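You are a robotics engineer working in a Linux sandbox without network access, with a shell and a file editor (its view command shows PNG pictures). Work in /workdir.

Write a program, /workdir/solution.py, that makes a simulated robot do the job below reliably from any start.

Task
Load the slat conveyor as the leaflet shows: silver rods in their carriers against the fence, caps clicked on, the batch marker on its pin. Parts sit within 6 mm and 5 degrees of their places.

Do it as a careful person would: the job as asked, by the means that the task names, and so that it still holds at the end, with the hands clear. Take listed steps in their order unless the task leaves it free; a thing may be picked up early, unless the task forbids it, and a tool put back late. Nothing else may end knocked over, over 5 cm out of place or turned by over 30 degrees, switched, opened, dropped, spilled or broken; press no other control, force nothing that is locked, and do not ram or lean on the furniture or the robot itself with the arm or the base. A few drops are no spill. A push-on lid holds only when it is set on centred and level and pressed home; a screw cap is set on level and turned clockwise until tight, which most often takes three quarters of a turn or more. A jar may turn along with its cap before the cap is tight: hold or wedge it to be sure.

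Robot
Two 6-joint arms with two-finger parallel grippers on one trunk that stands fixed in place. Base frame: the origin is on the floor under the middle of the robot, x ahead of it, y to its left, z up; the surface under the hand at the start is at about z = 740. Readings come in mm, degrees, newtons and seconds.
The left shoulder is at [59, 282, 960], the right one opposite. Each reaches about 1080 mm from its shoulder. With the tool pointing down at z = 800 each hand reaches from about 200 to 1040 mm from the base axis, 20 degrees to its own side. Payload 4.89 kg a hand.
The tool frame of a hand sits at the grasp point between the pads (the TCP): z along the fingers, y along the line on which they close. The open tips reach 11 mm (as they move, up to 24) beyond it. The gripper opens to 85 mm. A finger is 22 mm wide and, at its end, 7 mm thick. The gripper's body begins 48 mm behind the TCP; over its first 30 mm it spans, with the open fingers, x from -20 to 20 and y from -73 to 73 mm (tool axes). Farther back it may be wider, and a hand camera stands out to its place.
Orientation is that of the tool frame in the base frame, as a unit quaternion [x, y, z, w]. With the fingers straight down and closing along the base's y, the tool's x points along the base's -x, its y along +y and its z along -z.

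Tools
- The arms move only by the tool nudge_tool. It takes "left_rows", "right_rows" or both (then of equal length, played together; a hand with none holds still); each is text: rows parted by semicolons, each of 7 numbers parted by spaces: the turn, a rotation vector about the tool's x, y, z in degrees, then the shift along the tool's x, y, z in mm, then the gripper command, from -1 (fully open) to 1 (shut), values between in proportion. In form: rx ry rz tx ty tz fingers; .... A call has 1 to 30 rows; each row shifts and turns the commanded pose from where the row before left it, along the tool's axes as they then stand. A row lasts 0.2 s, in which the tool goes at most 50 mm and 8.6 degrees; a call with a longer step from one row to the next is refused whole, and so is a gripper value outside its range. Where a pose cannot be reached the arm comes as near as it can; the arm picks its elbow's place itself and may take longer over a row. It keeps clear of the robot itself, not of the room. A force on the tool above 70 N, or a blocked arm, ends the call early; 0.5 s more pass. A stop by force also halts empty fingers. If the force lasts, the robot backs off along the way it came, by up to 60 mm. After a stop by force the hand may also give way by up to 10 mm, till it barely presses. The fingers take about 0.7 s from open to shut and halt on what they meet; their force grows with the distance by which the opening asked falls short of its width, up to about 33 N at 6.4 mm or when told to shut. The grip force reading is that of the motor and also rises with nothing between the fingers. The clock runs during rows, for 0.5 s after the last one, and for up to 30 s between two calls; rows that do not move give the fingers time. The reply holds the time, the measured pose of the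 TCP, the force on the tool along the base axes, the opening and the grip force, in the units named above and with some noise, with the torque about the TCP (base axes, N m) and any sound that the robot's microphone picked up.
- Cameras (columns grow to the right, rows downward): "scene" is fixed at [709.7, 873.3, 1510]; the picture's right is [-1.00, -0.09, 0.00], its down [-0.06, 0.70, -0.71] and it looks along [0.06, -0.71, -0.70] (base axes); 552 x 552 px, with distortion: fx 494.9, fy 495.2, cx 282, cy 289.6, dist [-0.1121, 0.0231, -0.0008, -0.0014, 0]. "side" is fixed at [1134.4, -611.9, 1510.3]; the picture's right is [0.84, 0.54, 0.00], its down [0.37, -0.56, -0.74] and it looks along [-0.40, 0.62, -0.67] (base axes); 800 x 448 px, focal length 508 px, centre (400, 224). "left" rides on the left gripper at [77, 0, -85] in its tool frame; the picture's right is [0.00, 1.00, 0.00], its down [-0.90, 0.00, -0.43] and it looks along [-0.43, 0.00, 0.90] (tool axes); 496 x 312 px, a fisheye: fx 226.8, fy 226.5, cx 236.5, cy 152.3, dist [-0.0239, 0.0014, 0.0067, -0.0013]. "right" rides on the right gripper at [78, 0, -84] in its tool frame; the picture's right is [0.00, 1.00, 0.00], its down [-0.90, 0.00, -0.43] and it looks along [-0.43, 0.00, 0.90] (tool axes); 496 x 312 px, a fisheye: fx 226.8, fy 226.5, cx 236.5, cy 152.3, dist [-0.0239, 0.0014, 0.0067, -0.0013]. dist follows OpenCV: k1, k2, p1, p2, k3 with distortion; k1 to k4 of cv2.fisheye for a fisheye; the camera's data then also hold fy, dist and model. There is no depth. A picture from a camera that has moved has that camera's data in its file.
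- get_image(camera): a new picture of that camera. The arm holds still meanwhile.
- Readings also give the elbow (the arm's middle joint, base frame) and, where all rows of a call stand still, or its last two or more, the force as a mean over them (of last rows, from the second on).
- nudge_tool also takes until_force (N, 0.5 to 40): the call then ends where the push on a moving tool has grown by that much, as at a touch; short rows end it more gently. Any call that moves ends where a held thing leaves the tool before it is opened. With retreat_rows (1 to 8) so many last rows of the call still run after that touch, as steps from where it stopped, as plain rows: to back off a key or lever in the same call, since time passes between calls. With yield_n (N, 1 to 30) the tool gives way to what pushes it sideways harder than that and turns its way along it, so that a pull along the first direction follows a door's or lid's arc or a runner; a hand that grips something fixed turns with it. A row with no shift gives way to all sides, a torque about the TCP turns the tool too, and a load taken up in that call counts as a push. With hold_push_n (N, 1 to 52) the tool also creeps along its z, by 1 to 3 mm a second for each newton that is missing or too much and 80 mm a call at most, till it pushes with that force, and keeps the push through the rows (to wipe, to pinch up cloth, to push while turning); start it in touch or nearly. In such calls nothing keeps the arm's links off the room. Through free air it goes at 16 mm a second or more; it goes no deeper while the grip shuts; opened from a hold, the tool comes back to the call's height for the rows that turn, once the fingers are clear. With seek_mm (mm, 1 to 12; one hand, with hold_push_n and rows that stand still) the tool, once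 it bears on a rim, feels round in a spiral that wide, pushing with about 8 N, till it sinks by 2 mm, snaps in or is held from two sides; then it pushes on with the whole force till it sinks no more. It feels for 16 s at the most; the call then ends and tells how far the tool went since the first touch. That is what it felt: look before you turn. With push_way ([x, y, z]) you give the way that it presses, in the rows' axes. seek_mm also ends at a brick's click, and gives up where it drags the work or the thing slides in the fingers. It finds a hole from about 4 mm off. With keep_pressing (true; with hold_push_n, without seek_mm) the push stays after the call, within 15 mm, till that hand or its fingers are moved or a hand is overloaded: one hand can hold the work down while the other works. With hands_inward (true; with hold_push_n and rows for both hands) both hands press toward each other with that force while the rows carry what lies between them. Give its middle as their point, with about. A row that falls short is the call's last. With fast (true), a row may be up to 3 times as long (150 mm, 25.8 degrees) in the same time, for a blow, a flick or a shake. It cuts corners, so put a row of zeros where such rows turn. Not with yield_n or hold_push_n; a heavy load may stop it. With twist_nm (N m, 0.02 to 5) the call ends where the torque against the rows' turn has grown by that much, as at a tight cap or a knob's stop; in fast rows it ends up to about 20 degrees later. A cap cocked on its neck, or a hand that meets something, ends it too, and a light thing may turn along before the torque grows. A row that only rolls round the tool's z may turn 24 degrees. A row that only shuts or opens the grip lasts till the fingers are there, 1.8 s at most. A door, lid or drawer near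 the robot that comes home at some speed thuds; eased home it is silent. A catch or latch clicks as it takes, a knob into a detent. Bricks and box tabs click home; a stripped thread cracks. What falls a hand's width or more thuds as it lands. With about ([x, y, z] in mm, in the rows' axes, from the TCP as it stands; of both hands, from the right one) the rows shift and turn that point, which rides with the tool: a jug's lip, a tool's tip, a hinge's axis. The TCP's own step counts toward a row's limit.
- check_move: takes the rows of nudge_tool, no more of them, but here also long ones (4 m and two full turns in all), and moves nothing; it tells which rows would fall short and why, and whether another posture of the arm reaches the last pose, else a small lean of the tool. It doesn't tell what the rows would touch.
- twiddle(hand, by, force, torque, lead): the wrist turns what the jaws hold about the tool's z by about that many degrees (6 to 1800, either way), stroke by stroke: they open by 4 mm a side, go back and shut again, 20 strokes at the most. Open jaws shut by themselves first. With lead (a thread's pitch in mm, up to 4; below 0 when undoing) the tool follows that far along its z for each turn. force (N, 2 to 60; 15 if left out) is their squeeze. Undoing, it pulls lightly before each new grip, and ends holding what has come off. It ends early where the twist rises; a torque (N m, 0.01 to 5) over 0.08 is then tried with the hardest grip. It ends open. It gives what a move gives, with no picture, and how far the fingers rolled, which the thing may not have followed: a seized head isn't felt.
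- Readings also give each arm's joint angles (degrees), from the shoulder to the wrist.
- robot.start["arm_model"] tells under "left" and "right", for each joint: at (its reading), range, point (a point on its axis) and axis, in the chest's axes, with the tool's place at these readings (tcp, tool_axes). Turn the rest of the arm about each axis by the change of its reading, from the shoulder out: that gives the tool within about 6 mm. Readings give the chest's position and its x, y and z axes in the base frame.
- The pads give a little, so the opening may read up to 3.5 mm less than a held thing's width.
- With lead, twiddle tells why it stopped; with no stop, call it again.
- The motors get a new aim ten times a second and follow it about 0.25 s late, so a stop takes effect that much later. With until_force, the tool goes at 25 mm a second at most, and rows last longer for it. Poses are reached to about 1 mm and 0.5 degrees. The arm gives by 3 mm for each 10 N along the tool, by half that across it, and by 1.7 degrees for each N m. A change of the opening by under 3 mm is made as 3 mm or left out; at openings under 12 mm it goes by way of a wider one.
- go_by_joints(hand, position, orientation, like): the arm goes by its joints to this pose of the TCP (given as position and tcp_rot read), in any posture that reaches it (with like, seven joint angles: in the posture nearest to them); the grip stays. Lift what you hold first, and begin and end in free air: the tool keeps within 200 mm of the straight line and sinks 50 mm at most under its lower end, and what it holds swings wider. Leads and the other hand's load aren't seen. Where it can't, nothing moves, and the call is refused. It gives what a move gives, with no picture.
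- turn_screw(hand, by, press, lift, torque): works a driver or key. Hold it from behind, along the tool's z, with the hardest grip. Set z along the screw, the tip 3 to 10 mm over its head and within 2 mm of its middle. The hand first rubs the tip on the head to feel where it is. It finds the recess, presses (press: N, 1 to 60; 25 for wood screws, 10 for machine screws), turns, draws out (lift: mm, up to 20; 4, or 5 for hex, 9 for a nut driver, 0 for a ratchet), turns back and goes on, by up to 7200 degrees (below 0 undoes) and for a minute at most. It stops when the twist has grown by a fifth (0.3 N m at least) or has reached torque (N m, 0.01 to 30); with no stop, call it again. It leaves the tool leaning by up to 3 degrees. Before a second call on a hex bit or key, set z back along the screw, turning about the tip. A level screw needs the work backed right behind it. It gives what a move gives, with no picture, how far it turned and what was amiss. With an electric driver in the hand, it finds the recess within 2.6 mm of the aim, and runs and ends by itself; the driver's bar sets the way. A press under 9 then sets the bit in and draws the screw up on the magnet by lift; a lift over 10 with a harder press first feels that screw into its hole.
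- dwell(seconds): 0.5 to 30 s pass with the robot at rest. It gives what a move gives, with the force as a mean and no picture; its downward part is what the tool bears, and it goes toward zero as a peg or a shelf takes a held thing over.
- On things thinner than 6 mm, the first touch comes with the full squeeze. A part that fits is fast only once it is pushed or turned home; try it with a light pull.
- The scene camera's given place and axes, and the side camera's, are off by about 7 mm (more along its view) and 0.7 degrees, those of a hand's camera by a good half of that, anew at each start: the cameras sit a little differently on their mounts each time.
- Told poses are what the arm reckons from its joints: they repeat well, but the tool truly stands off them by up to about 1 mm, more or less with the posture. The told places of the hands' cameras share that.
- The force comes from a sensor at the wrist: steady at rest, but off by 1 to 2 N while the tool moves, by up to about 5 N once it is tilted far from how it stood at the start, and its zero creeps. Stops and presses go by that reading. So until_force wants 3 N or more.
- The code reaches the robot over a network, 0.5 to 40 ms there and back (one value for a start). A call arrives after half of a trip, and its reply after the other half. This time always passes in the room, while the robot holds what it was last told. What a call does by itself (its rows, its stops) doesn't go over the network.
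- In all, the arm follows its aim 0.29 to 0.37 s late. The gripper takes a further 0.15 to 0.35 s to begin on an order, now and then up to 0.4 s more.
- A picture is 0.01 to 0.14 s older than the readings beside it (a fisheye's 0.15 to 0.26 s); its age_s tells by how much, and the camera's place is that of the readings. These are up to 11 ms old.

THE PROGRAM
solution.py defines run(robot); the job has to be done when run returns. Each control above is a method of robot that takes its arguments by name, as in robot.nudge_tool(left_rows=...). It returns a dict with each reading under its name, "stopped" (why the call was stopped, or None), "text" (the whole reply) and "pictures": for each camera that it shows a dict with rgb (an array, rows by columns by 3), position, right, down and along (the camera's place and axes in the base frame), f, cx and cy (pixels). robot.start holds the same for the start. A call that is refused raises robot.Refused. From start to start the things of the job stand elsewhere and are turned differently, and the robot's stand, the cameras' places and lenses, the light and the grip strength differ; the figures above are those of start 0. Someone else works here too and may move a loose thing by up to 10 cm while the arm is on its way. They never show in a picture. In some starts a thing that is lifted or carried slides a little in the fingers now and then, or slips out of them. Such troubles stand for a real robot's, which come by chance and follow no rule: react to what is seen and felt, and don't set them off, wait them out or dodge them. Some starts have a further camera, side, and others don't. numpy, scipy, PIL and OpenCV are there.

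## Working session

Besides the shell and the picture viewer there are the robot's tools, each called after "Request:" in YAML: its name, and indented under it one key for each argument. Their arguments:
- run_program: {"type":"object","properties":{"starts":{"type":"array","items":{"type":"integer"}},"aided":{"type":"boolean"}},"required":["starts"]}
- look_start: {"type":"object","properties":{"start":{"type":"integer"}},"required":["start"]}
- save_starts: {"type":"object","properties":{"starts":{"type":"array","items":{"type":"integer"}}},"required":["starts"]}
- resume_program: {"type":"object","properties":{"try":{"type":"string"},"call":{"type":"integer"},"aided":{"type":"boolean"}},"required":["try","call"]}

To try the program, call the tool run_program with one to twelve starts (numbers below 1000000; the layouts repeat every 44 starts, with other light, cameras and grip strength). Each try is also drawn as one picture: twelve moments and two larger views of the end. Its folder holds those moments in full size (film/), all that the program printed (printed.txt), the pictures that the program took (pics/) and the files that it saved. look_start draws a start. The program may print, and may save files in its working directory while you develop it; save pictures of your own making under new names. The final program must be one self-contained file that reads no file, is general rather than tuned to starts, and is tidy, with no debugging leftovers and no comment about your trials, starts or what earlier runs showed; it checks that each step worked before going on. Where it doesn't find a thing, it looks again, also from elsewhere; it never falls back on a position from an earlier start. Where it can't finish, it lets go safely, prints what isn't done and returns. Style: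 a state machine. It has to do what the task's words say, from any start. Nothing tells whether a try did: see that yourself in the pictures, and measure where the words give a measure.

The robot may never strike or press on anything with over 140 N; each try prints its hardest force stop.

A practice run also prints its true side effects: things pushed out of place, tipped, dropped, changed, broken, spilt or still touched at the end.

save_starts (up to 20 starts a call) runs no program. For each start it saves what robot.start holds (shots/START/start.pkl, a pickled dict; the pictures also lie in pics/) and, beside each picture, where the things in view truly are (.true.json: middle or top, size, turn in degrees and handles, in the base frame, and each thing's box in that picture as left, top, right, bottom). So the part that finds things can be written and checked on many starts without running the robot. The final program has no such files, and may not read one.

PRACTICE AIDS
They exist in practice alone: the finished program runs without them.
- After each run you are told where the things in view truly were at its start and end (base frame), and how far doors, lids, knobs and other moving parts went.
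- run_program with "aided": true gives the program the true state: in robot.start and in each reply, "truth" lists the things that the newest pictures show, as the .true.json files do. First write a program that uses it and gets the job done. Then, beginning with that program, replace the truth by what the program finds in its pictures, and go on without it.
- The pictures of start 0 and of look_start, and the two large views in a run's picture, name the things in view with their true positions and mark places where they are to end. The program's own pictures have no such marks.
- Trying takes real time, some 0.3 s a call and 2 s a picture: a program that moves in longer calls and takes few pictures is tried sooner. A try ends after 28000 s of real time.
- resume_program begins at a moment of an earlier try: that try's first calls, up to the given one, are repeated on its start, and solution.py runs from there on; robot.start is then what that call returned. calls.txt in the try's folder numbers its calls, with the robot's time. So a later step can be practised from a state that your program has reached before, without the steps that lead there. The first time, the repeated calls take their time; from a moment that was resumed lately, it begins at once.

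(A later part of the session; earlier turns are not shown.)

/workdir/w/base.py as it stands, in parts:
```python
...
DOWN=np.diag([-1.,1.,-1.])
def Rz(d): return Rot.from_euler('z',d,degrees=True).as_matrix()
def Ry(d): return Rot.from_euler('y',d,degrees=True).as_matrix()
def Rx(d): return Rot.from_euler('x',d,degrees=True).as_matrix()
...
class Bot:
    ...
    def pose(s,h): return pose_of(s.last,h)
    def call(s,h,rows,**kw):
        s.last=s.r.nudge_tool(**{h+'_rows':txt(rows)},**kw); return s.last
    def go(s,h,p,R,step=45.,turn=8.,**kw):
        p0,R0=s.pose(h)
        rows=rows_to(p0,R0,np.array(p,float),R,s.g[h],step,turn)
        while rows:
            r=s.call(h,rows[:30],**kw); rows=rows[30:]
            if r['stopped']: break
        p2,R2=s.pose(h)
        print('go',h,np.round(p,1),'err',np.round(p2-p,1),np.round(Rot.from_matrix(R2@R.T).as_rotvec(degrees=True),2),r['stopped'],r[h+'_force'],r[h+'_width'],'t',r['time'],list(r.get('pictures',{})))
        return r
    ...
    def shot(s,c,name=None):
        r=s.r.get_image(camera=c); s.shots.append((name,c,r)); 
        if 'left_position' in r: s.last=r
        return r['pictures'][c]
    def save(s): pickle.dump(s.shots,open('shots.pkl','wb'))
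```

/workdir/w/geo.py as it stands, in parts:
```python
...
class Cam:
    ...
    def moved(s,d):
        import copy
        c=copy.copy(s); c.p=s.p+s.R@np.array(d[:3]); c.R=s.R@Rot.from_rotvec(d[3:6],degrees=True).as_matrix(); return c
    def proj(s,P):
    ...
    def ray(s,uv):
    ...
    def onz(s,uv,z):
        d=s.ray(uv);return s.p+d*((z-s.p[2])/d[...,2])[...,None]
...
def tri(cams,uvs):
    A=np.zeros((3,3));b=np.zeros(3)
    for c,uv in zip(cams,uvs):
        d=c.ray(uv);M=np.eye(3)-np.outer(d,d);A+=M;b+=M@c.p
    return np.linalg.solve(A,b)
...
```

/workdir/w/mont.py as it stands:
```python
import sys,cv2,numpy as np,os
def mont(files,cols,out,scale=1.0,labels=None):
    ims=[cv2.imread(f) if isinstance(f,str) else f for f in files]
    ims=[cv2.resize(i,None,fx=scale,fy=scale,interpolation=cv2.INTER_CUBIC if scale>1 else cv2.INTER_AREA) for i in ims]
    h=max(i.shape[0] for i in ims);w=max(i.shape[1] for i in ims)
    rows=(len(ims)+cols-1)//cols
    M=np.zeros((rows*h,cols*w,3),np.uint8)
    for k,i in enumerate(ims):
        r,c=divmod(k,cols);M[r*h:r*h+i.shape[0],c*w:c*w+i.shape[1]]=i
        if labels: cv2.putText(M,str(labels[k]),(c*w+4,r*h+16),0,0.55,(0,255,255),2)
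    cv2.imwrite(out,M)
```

View /workdir/w/m1.png

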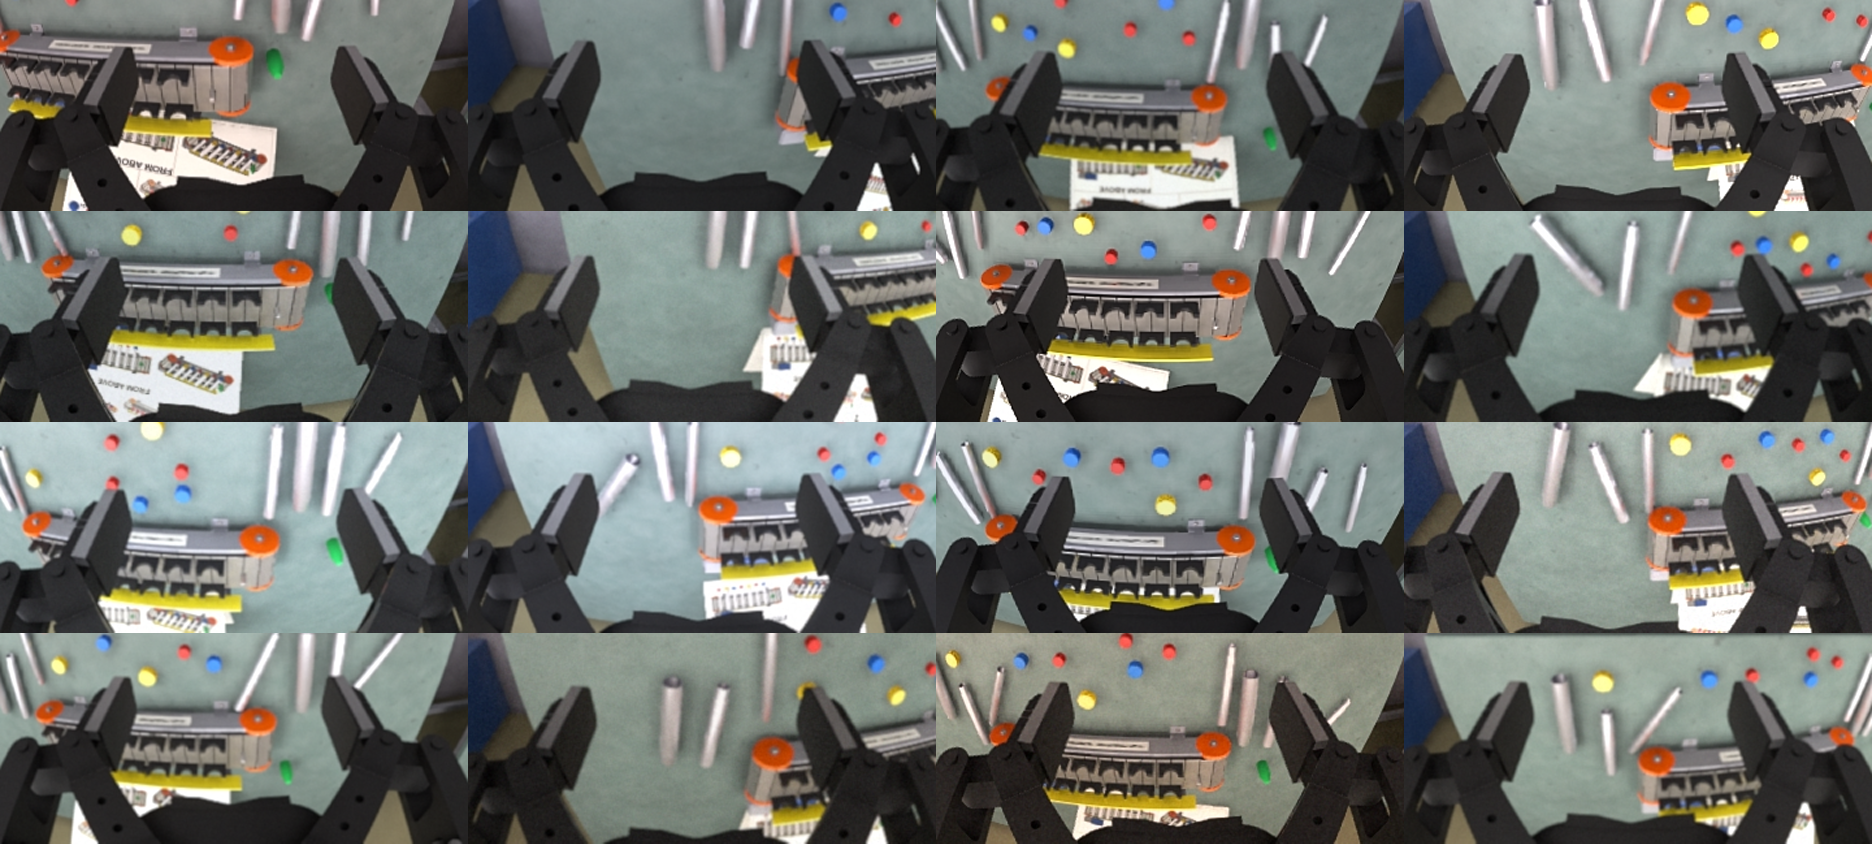

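```bash
cd /workdir/w; cat > t1.py <<'E'
from geo import *
from mont import *
np.set_printoptions(precision=2,suppress=True,linewidth=200)
S=pickle.load(open('../runs/003_start0/shots.pkl','rb'))
C={n:Cam(r['pictures'][c]) for n,c,r in S}
# SIFT bundle for the mount
sift=cv2.SIFT_create(contrastThreshold=0.02)
names=list(C);F={}
g=np.median([c.rgb.max(2) for c in C.values()],0)
mx=np.percentile([c.rgb.max(2) for c in C.values()],85,axis=0)
mask=cv2.erode(((np.std([c.rgb.max(2) for c in C.values()],0)>14)).astype(np.uint8),np.ones((9,9)))
cv2.imwrite('m2.png',mask*255)
for n in names:
    im=cv2.resize(cv2.cvtColor(C[n].rgb,cv2.COLOR_RGB2GRAY),None,fx=2,fy=2,interpolation=cv2.INTER_CUBIC)
    k,d=sift.detectAndCompute(im,cv2.resize(mask,None,fx=2,fy=2))
    F[n]=((np.array([x.pt for x in k])-.25+.5)/2-.5,d)
M=[]
bf=cv2.BFMatcher()
def epi(a,b,ua,ub):
    da,db=a.ray(ua),b.ray(ub);t=b.p-a.p;t/=np.linalg.norm(t)
    n=np.cross(t,da);n/=np.linalg.norm(n,axis=1)[:,None];return (n*db).sum(1)*226
for i,a in enumerate(names):
    for b in names[i+1:]:
        if np.linalg.norm(C[a].p-C[b].p)<40: continue
        m=[x for x,y in bf.knnMatch(F[a][1],F[b][1],k=2) if x.distance<.65*y.distance]
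        if len(m)<4: continue
        ua=F[a][0][[x.queryIdx for x in m]];ub=F[b][0][[x.trainIdx for x in m]]
        ok=np.abs(epi(C[a],C[b],ua,ub))<5
        if ok.sum()>3:M.append((a,b,ua[ok],ub[ok]))
def res(d):
    D={n:c.moved(d) for n,c in C.items()}
    return np.concatenate([epi(D[a],D[b],ua,ub) for a,b,ua,ub in M]+[d[:3]/8,d[3:]/1])
r=least_squares(res,np.zeros(6),loss='cauchy',f_scale=.4)
print(r.x,len(r.fun),np.median(np.abs(res(np.zeros(6)))),np.median(np.abs(r.fun)), np.sqrt(np.diag(np.linalg.inv(r.jac.T@r.jac)))*.4)
np.save('d0.npy',r.x)
E
python3 t1.py; cat > t2.py <<'E'
from geo import *
from mont import *
S=pickle.load(open('../runs/003_start0/shots.pkl','rb'))
d=np.load('d0.npy')
C={n:Cam(r['pictures'][c]).moved(d) for n,c,r in S}
import sys
ims=[]
for n in sys.argv[1:]:
    im=cv2.resize(C[n].rgb[:,:,::-1],None,fx=4,fy=4,interpolation=cv2.INTER_CUBIC)
    for x in range(0,496,20):
        cv2.line(im,(x*4+2,0),(x*4+2,12),(0,255,255));cv2.putText(im,str(x),(x*4,26),0,.45,(0,255,255))
        for y in range(0,312,20): cv2.circle(im,(x*4+2,y*4+2),1,(0,255,255),-1)
    for y in range(0,312,20): cv2.putText(im,str(y),(0,y*4+6),0,.45,(0,255,255))
    ims.append(im)
mont(ims,1,'m1.png')
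E
python3 t2.py c2
```

```text
[34.3   6.73 -4.68  0.64  0.5   0.43] 6331 1.24672322774923 1.027671752241484 [3.52 0.37 0.11 0.02 0.02 0.01]
```

View /workdir/w/m1.png

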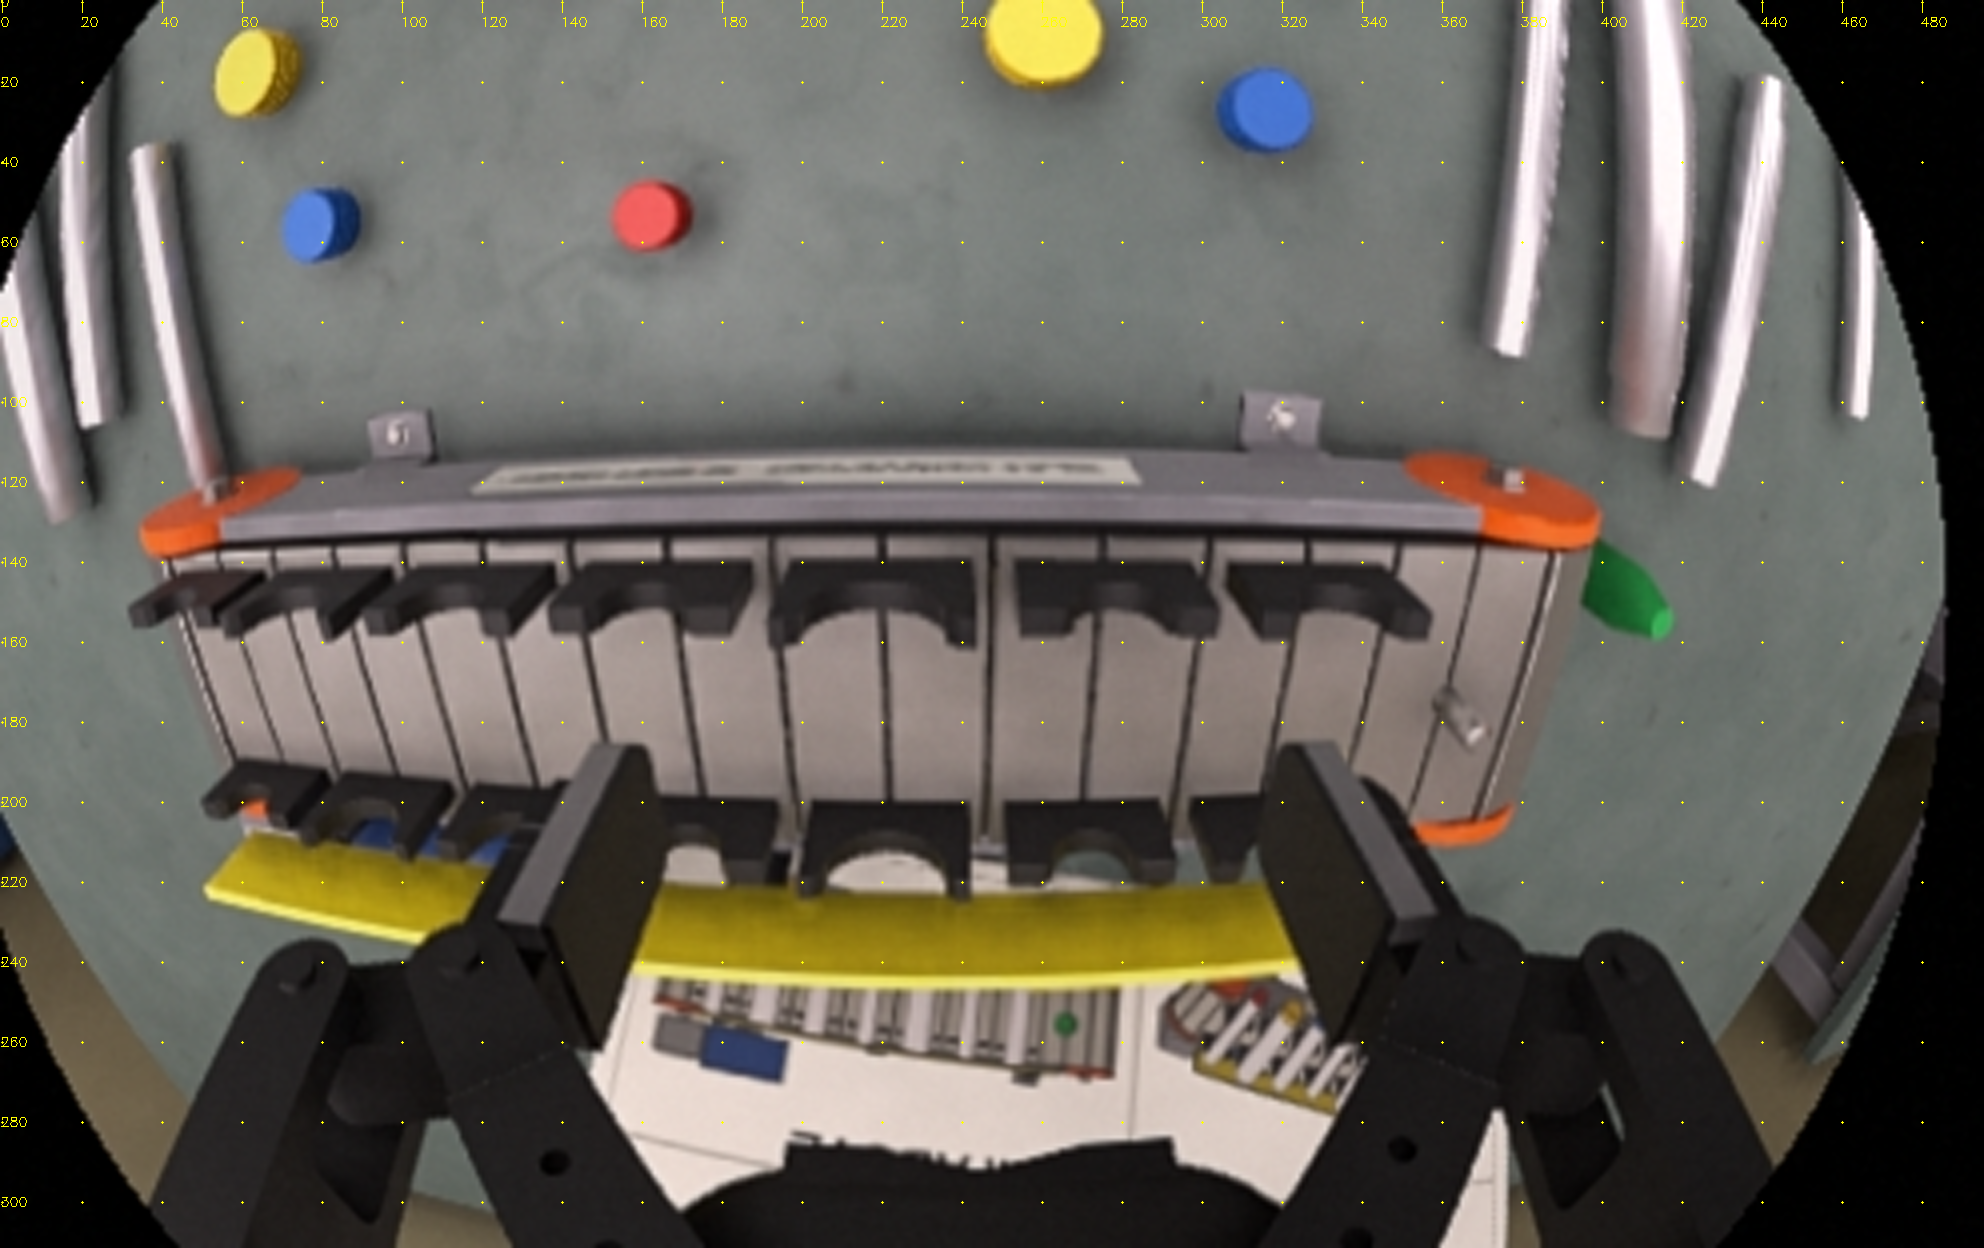

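```bash
cd /workdir/w; python3 -c "
from geo import *
np.set_printoptions(precision=1,suppress=True,linewidth=200)
st=pickle.load(open('../shots/0/start.pkl','rb'))
a=Cam(st['pictures']['scene']);b=Cam(st['pictures']['side'])
print(a.onz([102,372],740), b.onz([523,316],740), tri([a,b],[[123,126],[742,152]])) 
S=pickle.load(open('../runs/003_start0/shots.pkl','rb'))
C={n:Cam(r['pictures'][c]) for n,c,r in S}
def uv(x,y): return [495-x/1.3,311-y/1.3]
print('top right',tri([C['leaf2'],a],[uv(1077-645,452-406),[123,126]]))
print('bottom left',tri([C['leaf1'],a],[uv(149,682-406),[102,372]]))
c=C['c2']
print(c.onz([320,104],743),c.onz([99,107],743))
print(tri([C['c2'],C['f1']],[[376,119],uv(1394-1290,226)]),tri([C['c2'],C['f1']],[[53,122],uv(1853-1290,231)]))
print(tri([C['c2'],C['f1']],[[51,222],uv(1803-1290,123)]))
"
cat > ex2.py <<'E'
def run(robot):
    b=Bot(robot)
    def view(h,name,p,R,twice=False):
        r=b.go(h,p,R)
        if twice: b.shot(h,name+'_early')
        r=b.call(h,[[0]*6+[b.g[h]]]*3)
        p2,R2=b.pose(h)
        print('   settled',np.round(p2-p,1),np.round(Rot.from_matrix(R2@R.T).as_rotvec(degrees=True),2))
        b.shot(h,name)
    h='left'
    b.go('right',[500,-450,1100],DOWN)
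    L=[
      ('top0',[800,200,1100],DOWN),
      ('top1',[800,50,1000],DOWN),
      ('leaf0',[1000,130,940],Ry(-50)@DOWN),
      ('leaf1',[1060,150,940],Ry(-40)@DOWN),
      ('leaf2',[1030,80,930],Ry(-30)@DOWN),
      ('leaf3',[1030,180,900],Ry(-30)@DOWN),
      ('c0',[850,200,900],DOWN),
      ('c1',[850,100,900],DOWN),
      ('c2',[850,0,900],DOWN),
      ('r0',[820,100,930],Rz(60)@DOWN),
      ('r1',[850,250,930],Rz(-90)@DOWN),
      ('r2',[880,200,900],Rz(-150)@DOWN),
      ('r3',[800,330,900],Rz(-60)@DOWN),
      ('r4',[800,250,900],Rx(-25)@DOWN),
      ('f0',[780,200,870],Ry(-50)@DOWN),
      ('f1',[780,100,870],Ry(-50)@DOWN),
      ('f2',[780,0,870],Ry(-50)@DOWN),
      ('f3',[740,100,850],Ry(-75)@DOWN),
      ('m0',[900,250,880],Ry(-20)@DOWN),
      ('p4',[700,400,1000],DOWN),
      ]
    for i,(n,p,R) in enumerate(L): view(h,n,p,R,i in(1,6,7))
    h='right'
    L=[
      ('Rtop0',[800,-200,1100],DOWN),
      ('Rtop1',[800,-50,1000],DOWN),
      ('Rleaf2',[1030,-20,930],Ry(-35)@DOWN),
      ('Rc0',[850,-150,900],DOWN),
      ('Rc1',[850,-50,900],DOWN),
      ('Rr0',[820,-100,930],Rz(-60)@DOWN),
      ('Rr1',[850,-200,930],Rz(90)@DOWN),
      ('Rr3',[800,-250,900],Rz(60)@DOWN),
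      ('Rr4',[800,-200,900],Rx(25)@DOWN),
      ('Rf0',[780,-150,870],Ry(-50)@DOWN),
      ('Rf1',[780,-50,870],Ry(-50)@DOWN),
      ('Rp',[750,-280,900],DOWN),
      ('Rp2',[750,-280,900],Rz(90)@DOWN),
      ]
    for i,(n,p,R) in enumerate(L): view(h,n,p,R)
    print(robot.check_move(right_rows='0 0 0 -500 0 0 -1'))
    print(robot.check_move(right_rows='0 0 170 0 0 0 -1'))
    print(robot.check_move(right_rows='0 0 -170 0 0 0 -1'))
    b.save()
E
cat base.py ex2.py > ../solution.py
```

```text
[1102.9  353.6  740. ] [1006.9   10.7  740. ] [1143.9   51.7 1120.4]
top right [1136.1  -64.  1018. ]
bottom left [1085.1  372.   762.9]
[837.1 214.4 743. ] [ 835.7 -105.9  743. ]
[844.  283.3 781.7] [ 843.5 -178.2  778.6]
[ 968.2 -170.7  862.5]
```

```bash
cd /workdir/w; sed -i "s/\[740,100,850\]/[740,100,868]/" ex2.py; cat base.py ex2.py > ../solution.py
```

```text
(no output)
```

Request:
run_program:
  starts: [0]

```text
start 0: the program ran to its end; ended at 117 s after 106 calls; force stops 0; side effects: none; picture: runs/004_start0/film.png
truly, at the start (base frame, mm): medium silver rod middle [720.0, -284.0, 752.0], turned -95.0 degrees; thin silver rod middle [711.0, 522.0, 750.0], turned -80.0 degrees; thick silver rod middle [736.0, 360.0, 756.0], turned 94.0 degrees; thin silver rod middle [788.0, -225.0, 750.0], turned 95.0 degrees; medium silver rod middle [754.0, 423.0, 752.0], turned -97.0 degrees; thick silver rod middle [764.0, -344.0, 756.0], turned 95.0 degrees; thin silver rod middle [715.0, 302.0, 750.0], turned -95.0 degrees; batch marker middle [889.0, 360.0, 771.0], turned -72.0 degrees; blue rod cap middle [734.0, 196.0, 749.0], turned 105.0 degrees; red rod cap middle [770.0, 3.0, 749.0], turned -161.0 degrees; yellow rod cap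 middle [684.0, -165.0, 749.0], turned 45.0 degrees; red rod cap middle [664.0, 209.0, 749.0], turned -9.0 degrees; blue rod cap middle [753.0, -133.0, 749.0], turned -115.0 degrees; yellow rod cap middle [715.0, 125.0, 749.0], turned 29.0 degrees; red rod cap middle [668.0, -36.0, 749.0], turned 85.0 degrees
truly, at the end (base frame, mm): medium silver rod middle [720.0, -284.0, 752.0], turned -95.0 degrees; thin silver rod middle [711.0, 522.0, 750.0], turned -80.0 degrees; thick silver rod middle [736.0, 360.0, 756.0], turned 94.0 degrees; thin silver rod middle [788.0, -225.0, 750.0], turned 95.0 degrees; medium silver rod middle [754.0, 423.0, 752.0], turned -97.0 degrees; thick silver rod middle [764.0, -344.0, 756.0], turned 95.0 degrees; thin silver rod middle [715.0, 302.0, 750.0], turned -95.0 degrees; batch marker middle [889.0, 360.0, 771.0], turned -72.0 degrees; blue rod cap middle [734.0, 196.0, 749.0], turned 105.0 degrees; red rod cap middle [770.0, 3.0, 749.0], turned -161.0 degrees; yellow rod cap middle [684.0, -165.0, 749.0], turned 45.0 degrees; red rod cap middle [664.0, 209.0, 749.0], turned -9.0 degrees; blue rod cap middle [753.0, -133.0, 749.0], turned -115.0 degrees; yellow rod cap middle [715.0, 125.0, 749.0], turned 29.0 degrees; red rod cap middle [668.0, -36.0, 749.0], turned 85.0 degrees
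0.3  0.6] [-0.23 -0.11  0.11] None [-0.4, 0.6, 0.5] 85.3 t 81.9 []
   settled [-0.4  0.2  0.6] [-0.34  0.    0.11]
go right [850 -50 900] err [-0.2  0.2  0.6] [0.11 0.11 0.11] None [0.2, 0.4, -0.2] 85.3 t 84.6 []
   settled [ 0.  -0.1  0.7] [0.23 0.11 0.11]
go right [ 820 -100  930] err [ 0.4 -0.4 -0.4] [-0.07 -0.35 -0.26] None [-0.4, 0.5, -0.1] 85.3 t 88.3 []
   settled [ 0.3 -0.3 -0.6] [ 0.08 -0.31 -0.26]
go right [ 850 -200  930] err [-0.4  0.1  0. ] [0.08 0.24 0.08] None [0.2, 0.2, -0.4] 85.3 t 94.1 []
   settled [-0.4  0.   0. ] [0.08 0.24 0.  ]
go right [ 800 -250  900] err [ 0.3 -0.4 -0.3] [ 0.06 -0.1   0.1 ] None [-0.1, -0.3, 0.0] 85.3 t 97.0 []
   settled [ 0.4 -0.2 -0.2] [-0.1  -0.06  0.1 ]
go right [ 800 -200  900] err [ 0.   0.2 -0.1] [-0.18 -0.02  0.11] None [-0.6, -0.6, 0.5] 85.3 t 100.8 []
   settled [ 0.1 -0.2 -0.1] [-0.04  0.09  0.14]
go right [ 780 -150  870] err [-0.3  0.2  0.3] [ 0.   -0.16  0.  ] None [-0.3, 0.8, -1.0] 85.3 t 104.5 []
   settled [-0.3  0.1  0.3] [-0.1  -0.31 -0.05]
go right [780 -50 870] err [ 0.5  0.3 -0.3] [-0.1   0.2  -0.05] None [-0.1, 0.8, -1.0] 85.3 t 107.2 []
   settled [0.7 0.2 0. ] [0.  0.2 0. ]
go right [ 750 -280  900] err [-1.  -0.3 -0.3] [ 0.23 -0.11  0.11] None [-0.5, 0.0, 0.2] 85.3 t 110.7 []
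   settled [-0.9  0.  -0.2] [0.   0.   0.11]
go right [ 750 -280  900] err [ 0.5  0.3 -0.7] [ 0.16 -0.32 -0.16] None [0.0, -0.2, -0.1] 85.3 t 115.2 []
   settled [ 0.5  0.2 -0.5] [ 0.16 -0.32 -0.16]
{'stopped': None, 'text': 'right hand would fall short: row 1 (row 1: joint 3 at its end (1 is at the shoulder); short by 51.0 mm and 0.0 degrees; no clear posture reaches the last pose from here; it does with the tool turned by [21.0, -21.0, 0.0] degrees about the base axes)', 'right hand would fall short': 'row 1 (row 1: joint 3 at its end (1 is at the shoulder); short by 51.0 mm and 0.0 degrees; no clear posture reaches the last pose from here; it does with the tool turned by [21.0, -21.0, 0.0] degrees about the base axes)', 'pictures': {}}
{'stopped': None, 'text': 'every row is in reach', 'every row is in reach': '', 'pictures': {}}
{'stopped': None, 'text': 'right hand would fall short: row 1 (row 1: joint 6 at its end (1 is at the shoulder); short by 1.0 mm and 83.0 degrees; another posture of the arm reaches the last pose)', 'right hand would fall short': 'row 1 (row 1: joint 6 at its end (1 is at the shoulder); short by 1.0 mm and 83.0 degrees; another posture of the arm reaches the last pose)', 'pictures': {}}
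```

```bash
cd /workdir; cat runs/004_start0/printed.txt | cut -c1-400
```

```text
go right [ 500 -450 1100] err [-0.3  0.5 -0.4] [ 0.   -0.23  0.  ] None [-0.3, -0.1, 0.1] 85.3 t 1.5 []
go left [ 800  200 1100] err [ 0.   0.6 -1. ] [0.11 0.   0.  ] None [0.0, -0.1, -0.2] 85.3 t 3.0 []
   settled [ 0.1  0.6 -0.5] [ 0.   -0.11  0.11]
go left [ 800   50 1000] err [-0.7 -0.2 -0.3] [ 0.11 -0.11  0.  ] None [0.0, -0.2, 0.4] 85.3 t 6.2 []
   settled [-0.6 -0.4  0.2] [ 0.   -0.11  0.  ]
go left [1000  130  940] err [-1.1  0.2 -0.2] [0.   0.35 0.  ] None [-1.0, -1.5, 1.1] 85.3 t 9.7 []
   settled [-0.4 -0.1 -1.2] [0.06 0.2  0.15]
go left [1060  150  940] err [0.1 0.2 0.6] [ 0.04  0.12 -0.11] None [-0.8, -1.2, 0.9] 85.3 t 12.5 []
   settled [0.  0.1 0.5] [ 0.04  0.01 -0.11]
go left [1030   80  930] err [ 9.6 25.5  3.4] [-0.11 -3.83 -0.03] None [-0.4, -0.8, 0.7] 85.3 t 14.9 []
   settled [ 9.6 25.5  3.4] [-0.11 -3.72 -0.03]
go left [1030  180  900] err [ 0.2  0.1 -0.2] [ 0.03 -0.02 -0.11] None [-0.1, -0.6, 0.9] 85.3 t 18.4 []
   settled [ 0.2  0.  -0.2] [ 0.03 -0.02 -0.11]
go left [850 200 900] err [0.3 0.3 0.5] [-0.23 -0.46 -0.11] None [0.2, -0.4, 0.1] 85.3 t 22.3 []
   settled [0.3 0.4 0.2] [-0.23 -0.34 -0.11]
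go left [850 100 900] err [-0.2  0.1 -0.5] [ 0.34  0.11 -0.11] None [0.5, -0.6, 0.1] 85.3 t 25.0 []
   settled [-0.1  0.  -0.5] [ 0.23  0.11 -0.11]
go left [850   0 900] err [ 1.  -0.3  0.2] [0.   0.46 0.34] None [-0.1, -0.4, 0.1] 85.3 t 27.9 []
   settled [ 0.7 -0.6  0.2] [0.11 0.34 0.23]
go left [820 100 930] err [-0.4  0.4  0. ] [-0.24 -0.27  0.1 ] None [0.5, -0.4, 0.3] 85.3 t 31.5 []
   settled [-0.4  0.3 -0.3] [-0.3  -0.17  0.  ]
go left [850 250 930] err [0.4 0.5 0.1] [-0.08 -0.08 -0.08] None [0.0, -0.2, 0.1] 85.3 t 37.4 []
   settled [0.4 0.4 0.3] [ 0.   -0.16 -0.  ]
go left [880 200 900] err [-0.3 -0.1 -0.4] [ 0.38  0.34 -0.09] None [0.1, -0.5, 0.1] 85.3 t 41.0 []
   settled [-0.3  0.1 -0.3] [0.38 0.34 0.02]
go left [800 330 900] err [ 0.3  0.4 -0.8] [-0.48 -0.38 -0.  ] None [0.1, -0.7, 0.1] 85.3 t 45.5 []
   settled [ 0.3  0.2 -0.6] [-0.43 -0.28 -0.  ]
go left [800 250 900] err [ 0.1 -0.3  0.5] [0.04 0.16 0.2 ] None [-0.6, 0.2, 0.8] 85.3 t 49.4 []
   settled [ 0.1 -0.1  0.5] [0.04 0.14 0.09]
go left [780 200 870] err [-0.4 -0.1 -0.4] [0.  0.2 0. ] None [-0.5, -0.6, 1.2] 85.3 t 53.0 []
   settled [-0.3 -0.2 -0.5] [ 0.05  0.1  -0.1 ]
go left [780 100 870] err [ 0.5 -0.4 -0.6] [0.  0.1 0. ] None [-0.9, -1.0, 1.2] 85.3 t 55.8 []
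   settled [ 0.6 -0.1 -0.2] [ 0.05  0.1  -0.1 ]
go left [780   0 870] err [0.1 0.5 0.3] [0.  0.1 0. ] None [-0.8, -0.7, 1.2] 85.3 t 58.5 []
   settled [0.  0.4 0.3] [ 0.05  0.1  -0.1 ]
go left [740 100 868] err [-0.7 -0.7 -0.6] [-0.12 -0.05  0.34] None [-0.3, -1.8, 1.6] 85.3 t 61.4 []
   settled [-0.7 -0.6 -0.8] [-0.1  -0.05  0.5 ]
go left [900 250 880] err [1.1 0.2 1.1] [ 0.25 -0.04 -0.07] None [0.0, -1.2, 0.6] 85.3 t 64.9 []
   settled [ 0.7 -0.3  1. ] [ 0.25 -0.15 -0.07]
go left [ 700  400 1000] err [ 0.4 -0.1 -0.5] [-0.11 -0.34 -0.23] None [0.1, -0.6, 0.0] 85.3 t 68.4 []
   settled [ 0.6 -0.1 -0.7] [ 0.   -0.11 -0.23]
go right [ 800 -200 1100] err [-0.9 -0.1  0.7] [-0.34  0.    0.  ] None [-0.3, 0.3, 0.0] 85.3 t 72.2 []
   settled [-0.9 -0.3  0.4] [-0.23  0.    0.  ]
go right [ 800  -50 1000] err [1.  0.3 1.5] [0.23 0.11 0.  ] None [-0.3, -0.2, 0.7] 85.3 t 75.3 []
   settled [0.9 0.2 1.6] [0.34 0.11 0.  ]
go right [1030  -20  930] err [-39.7  -5.4  11.1] [0.22 5.68 0.07] None [-0.3, 0.1, -0.1] 85.3 t 78.8 []
   settled [-39.6  -5.4  11.4] [0.22 5.57 0.07]
go right [ 850 -150  900] err [-0.8  0.3  0.6] [-0.23 -0.11  0.11] None [-0.4, 0.6, 0.5] 85.3 t 81.9 []
   settled [-0.4  0.2  0.6] [-0.34  0.    0.11]
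go right [850 -50 900] err [-0.2  0.2  0.6] [0.11 0.11 0.11] None [0.2, 0.4, -0.2] 85.3 t 84.6 []
   settled [ 0.  -0.1  0.7] [0.23 0.11 0.11]
go right [ 820 -100  930] err [ 0.4 -0.4 -0.4] [-0.07 -0.35 -0.26] None [-0.4, 0.5, -0.1] 85.3 t 88.3 []
   settled [ 0.3 -0.3 -0.6] [ 0.08 -0.31 -0.26]
go right [ 850 -200  930] err [-0.4  0.1  0. ] [0.08 0.24 0.08] None [0.2, 0.2, -0.4] 85.3 t 94.1 []
   settled [-0.4  0.   0. ] [0.08 0.24 0.  ]
go right [ 800 -250  900] err [ 0.3 -0.4 -0.3] [ 0.06 -0.1   0.1 ] None [-0.1, -0.3, 0.0] 85.3 t 97.0 []
   settled [ 0.4 -0.2 -0.2] [-0.1  -0.06  0.1 ]
go right [ 800 -200  900] err [ 0.   0.2 -0.1] [-0.18 -0.02  0.11] None [-0.6, -0.6, 0.5] 85.3 t 100.8 []
   settled [ 0.1 -0.2 -0.1] [-0.04  0.09  0.14]
go right [ 780 -150  870] err [-0.3  0.2  0.3] [ 0.   -0.16  0.  ] None [-0.3, 0.8, -1.0] 85.3 t 104.5 []
   settled [-0.3  0.1  0.3] [-0.1  -0.31 -0.05]
go right [780 -50 870] err [ 0.5  0.3 -0.3] [-0.1   0.2  -0.05] None [-0.1, 0.8, -1.0] 85.3 t 107.2 []
   settled [0.7 0.2 0. ] [0.  0.2 0. ]
go right [ 750 -280  900] err [-1.  -0.3 -0.3] [ 0.23 -0.11  0.11] None [-0.5, 0.0, 0.2] 85.3 t 110.7 []
   settled [-0.9  0.  -0.2] [0.   0.   0.11]
go right [ 750 -280  900] err [ 0.5  0.3 -0.7] [ 0.16 -0.32 -0.16] None [0.0, -0.2, -0.1] 85.3 t 115.2 []
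   settled [ 0.5  0.2 -0.5] [ 0.16 -0.32 -0.16]
{'stopped': None, 'text': 'right hand would fall short: row 1 (row 1: joint 3 at its end (1 is at the shoulder); short by 51.0 mm and 0.0 degrees; no clear posture reaches the last pose from here; it does with the tool turned by [21.0, -21.0, 0.0] degrees about the base axes)', 'right hand would fall short': 'row 1 (row 1: joint 3 at its end (1 is at the shoulder); short by 51.0 mm and 0.0 degrees
{'stopped': None, 'text': 'every row is in reach', 'every row is in reach': '', 'pictures': {}}
{'stopped': None, 'text': 'right hand would fall short: row 1 (row 1: joint 6 at its end (1 is at the shoulder); short by 1.0 mm and 83.0 degrees; another posture of the arm reaches the last pose)', 'right hand would fall short': 'row 1 (row 1: joint 6 at its end (1 is at the shoulder); short by 1.0 mm and 83.0 degrees; another posture of the arm reaches the last pose)', 'pictures': {}}
```

```bash
cd /workdir/w; python3 -c "
from geo import *
from mont import *
np.set_printoptions(precision=2,suppress=True,linewidth=200)
S=pickle.load(open('../runs/004_start0/shots.pkl','rb'))
C={n:Cam(r['pictures'][c]) for n,c,r in S}
mont([C[n].rgb[::-1,::-1,::-1].copy() for n in ['leaf1','leaf2','leaf3','Rleaf2']],2,'m1.png',2)
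mont([C[n].rgb[::-1,::-1,::-1].copy() for n in ['f0','f1','f3','Rf0','m0','r2']],2,'m2.png',2)
for n in ['top1','c0','c1']:
    a,b=C[n+'_early'],C[n]
    P=np.array([[850,100,800],[900,0,800],[750,150,750]])
    ga,gb=[cv2.cvtColor(c.rgb,cv2.COLOR_RGB2GRAY) for c in (a,b)]
    pts=cv2.goodFeaturesToTrack(ga[:180],60,.05,8)
    q,_,_=cv2.calcOpticalFlowPyrLK(ga,gb,pts,None)
    print(n,'image shift',np.median(q-pts,0),'told',(b.proj(P)-a.proj(P)).mean(0))
"
```

```text
top1 image shift [[ 0.81 -0.16]] told [ 0.14 -0.05]
c0 image shift [[-0.22  2.12]] told [-0.02  0.33]
c1 image shift [[ 1.7  -0.13]] told [ 0.06 -0.04]
```

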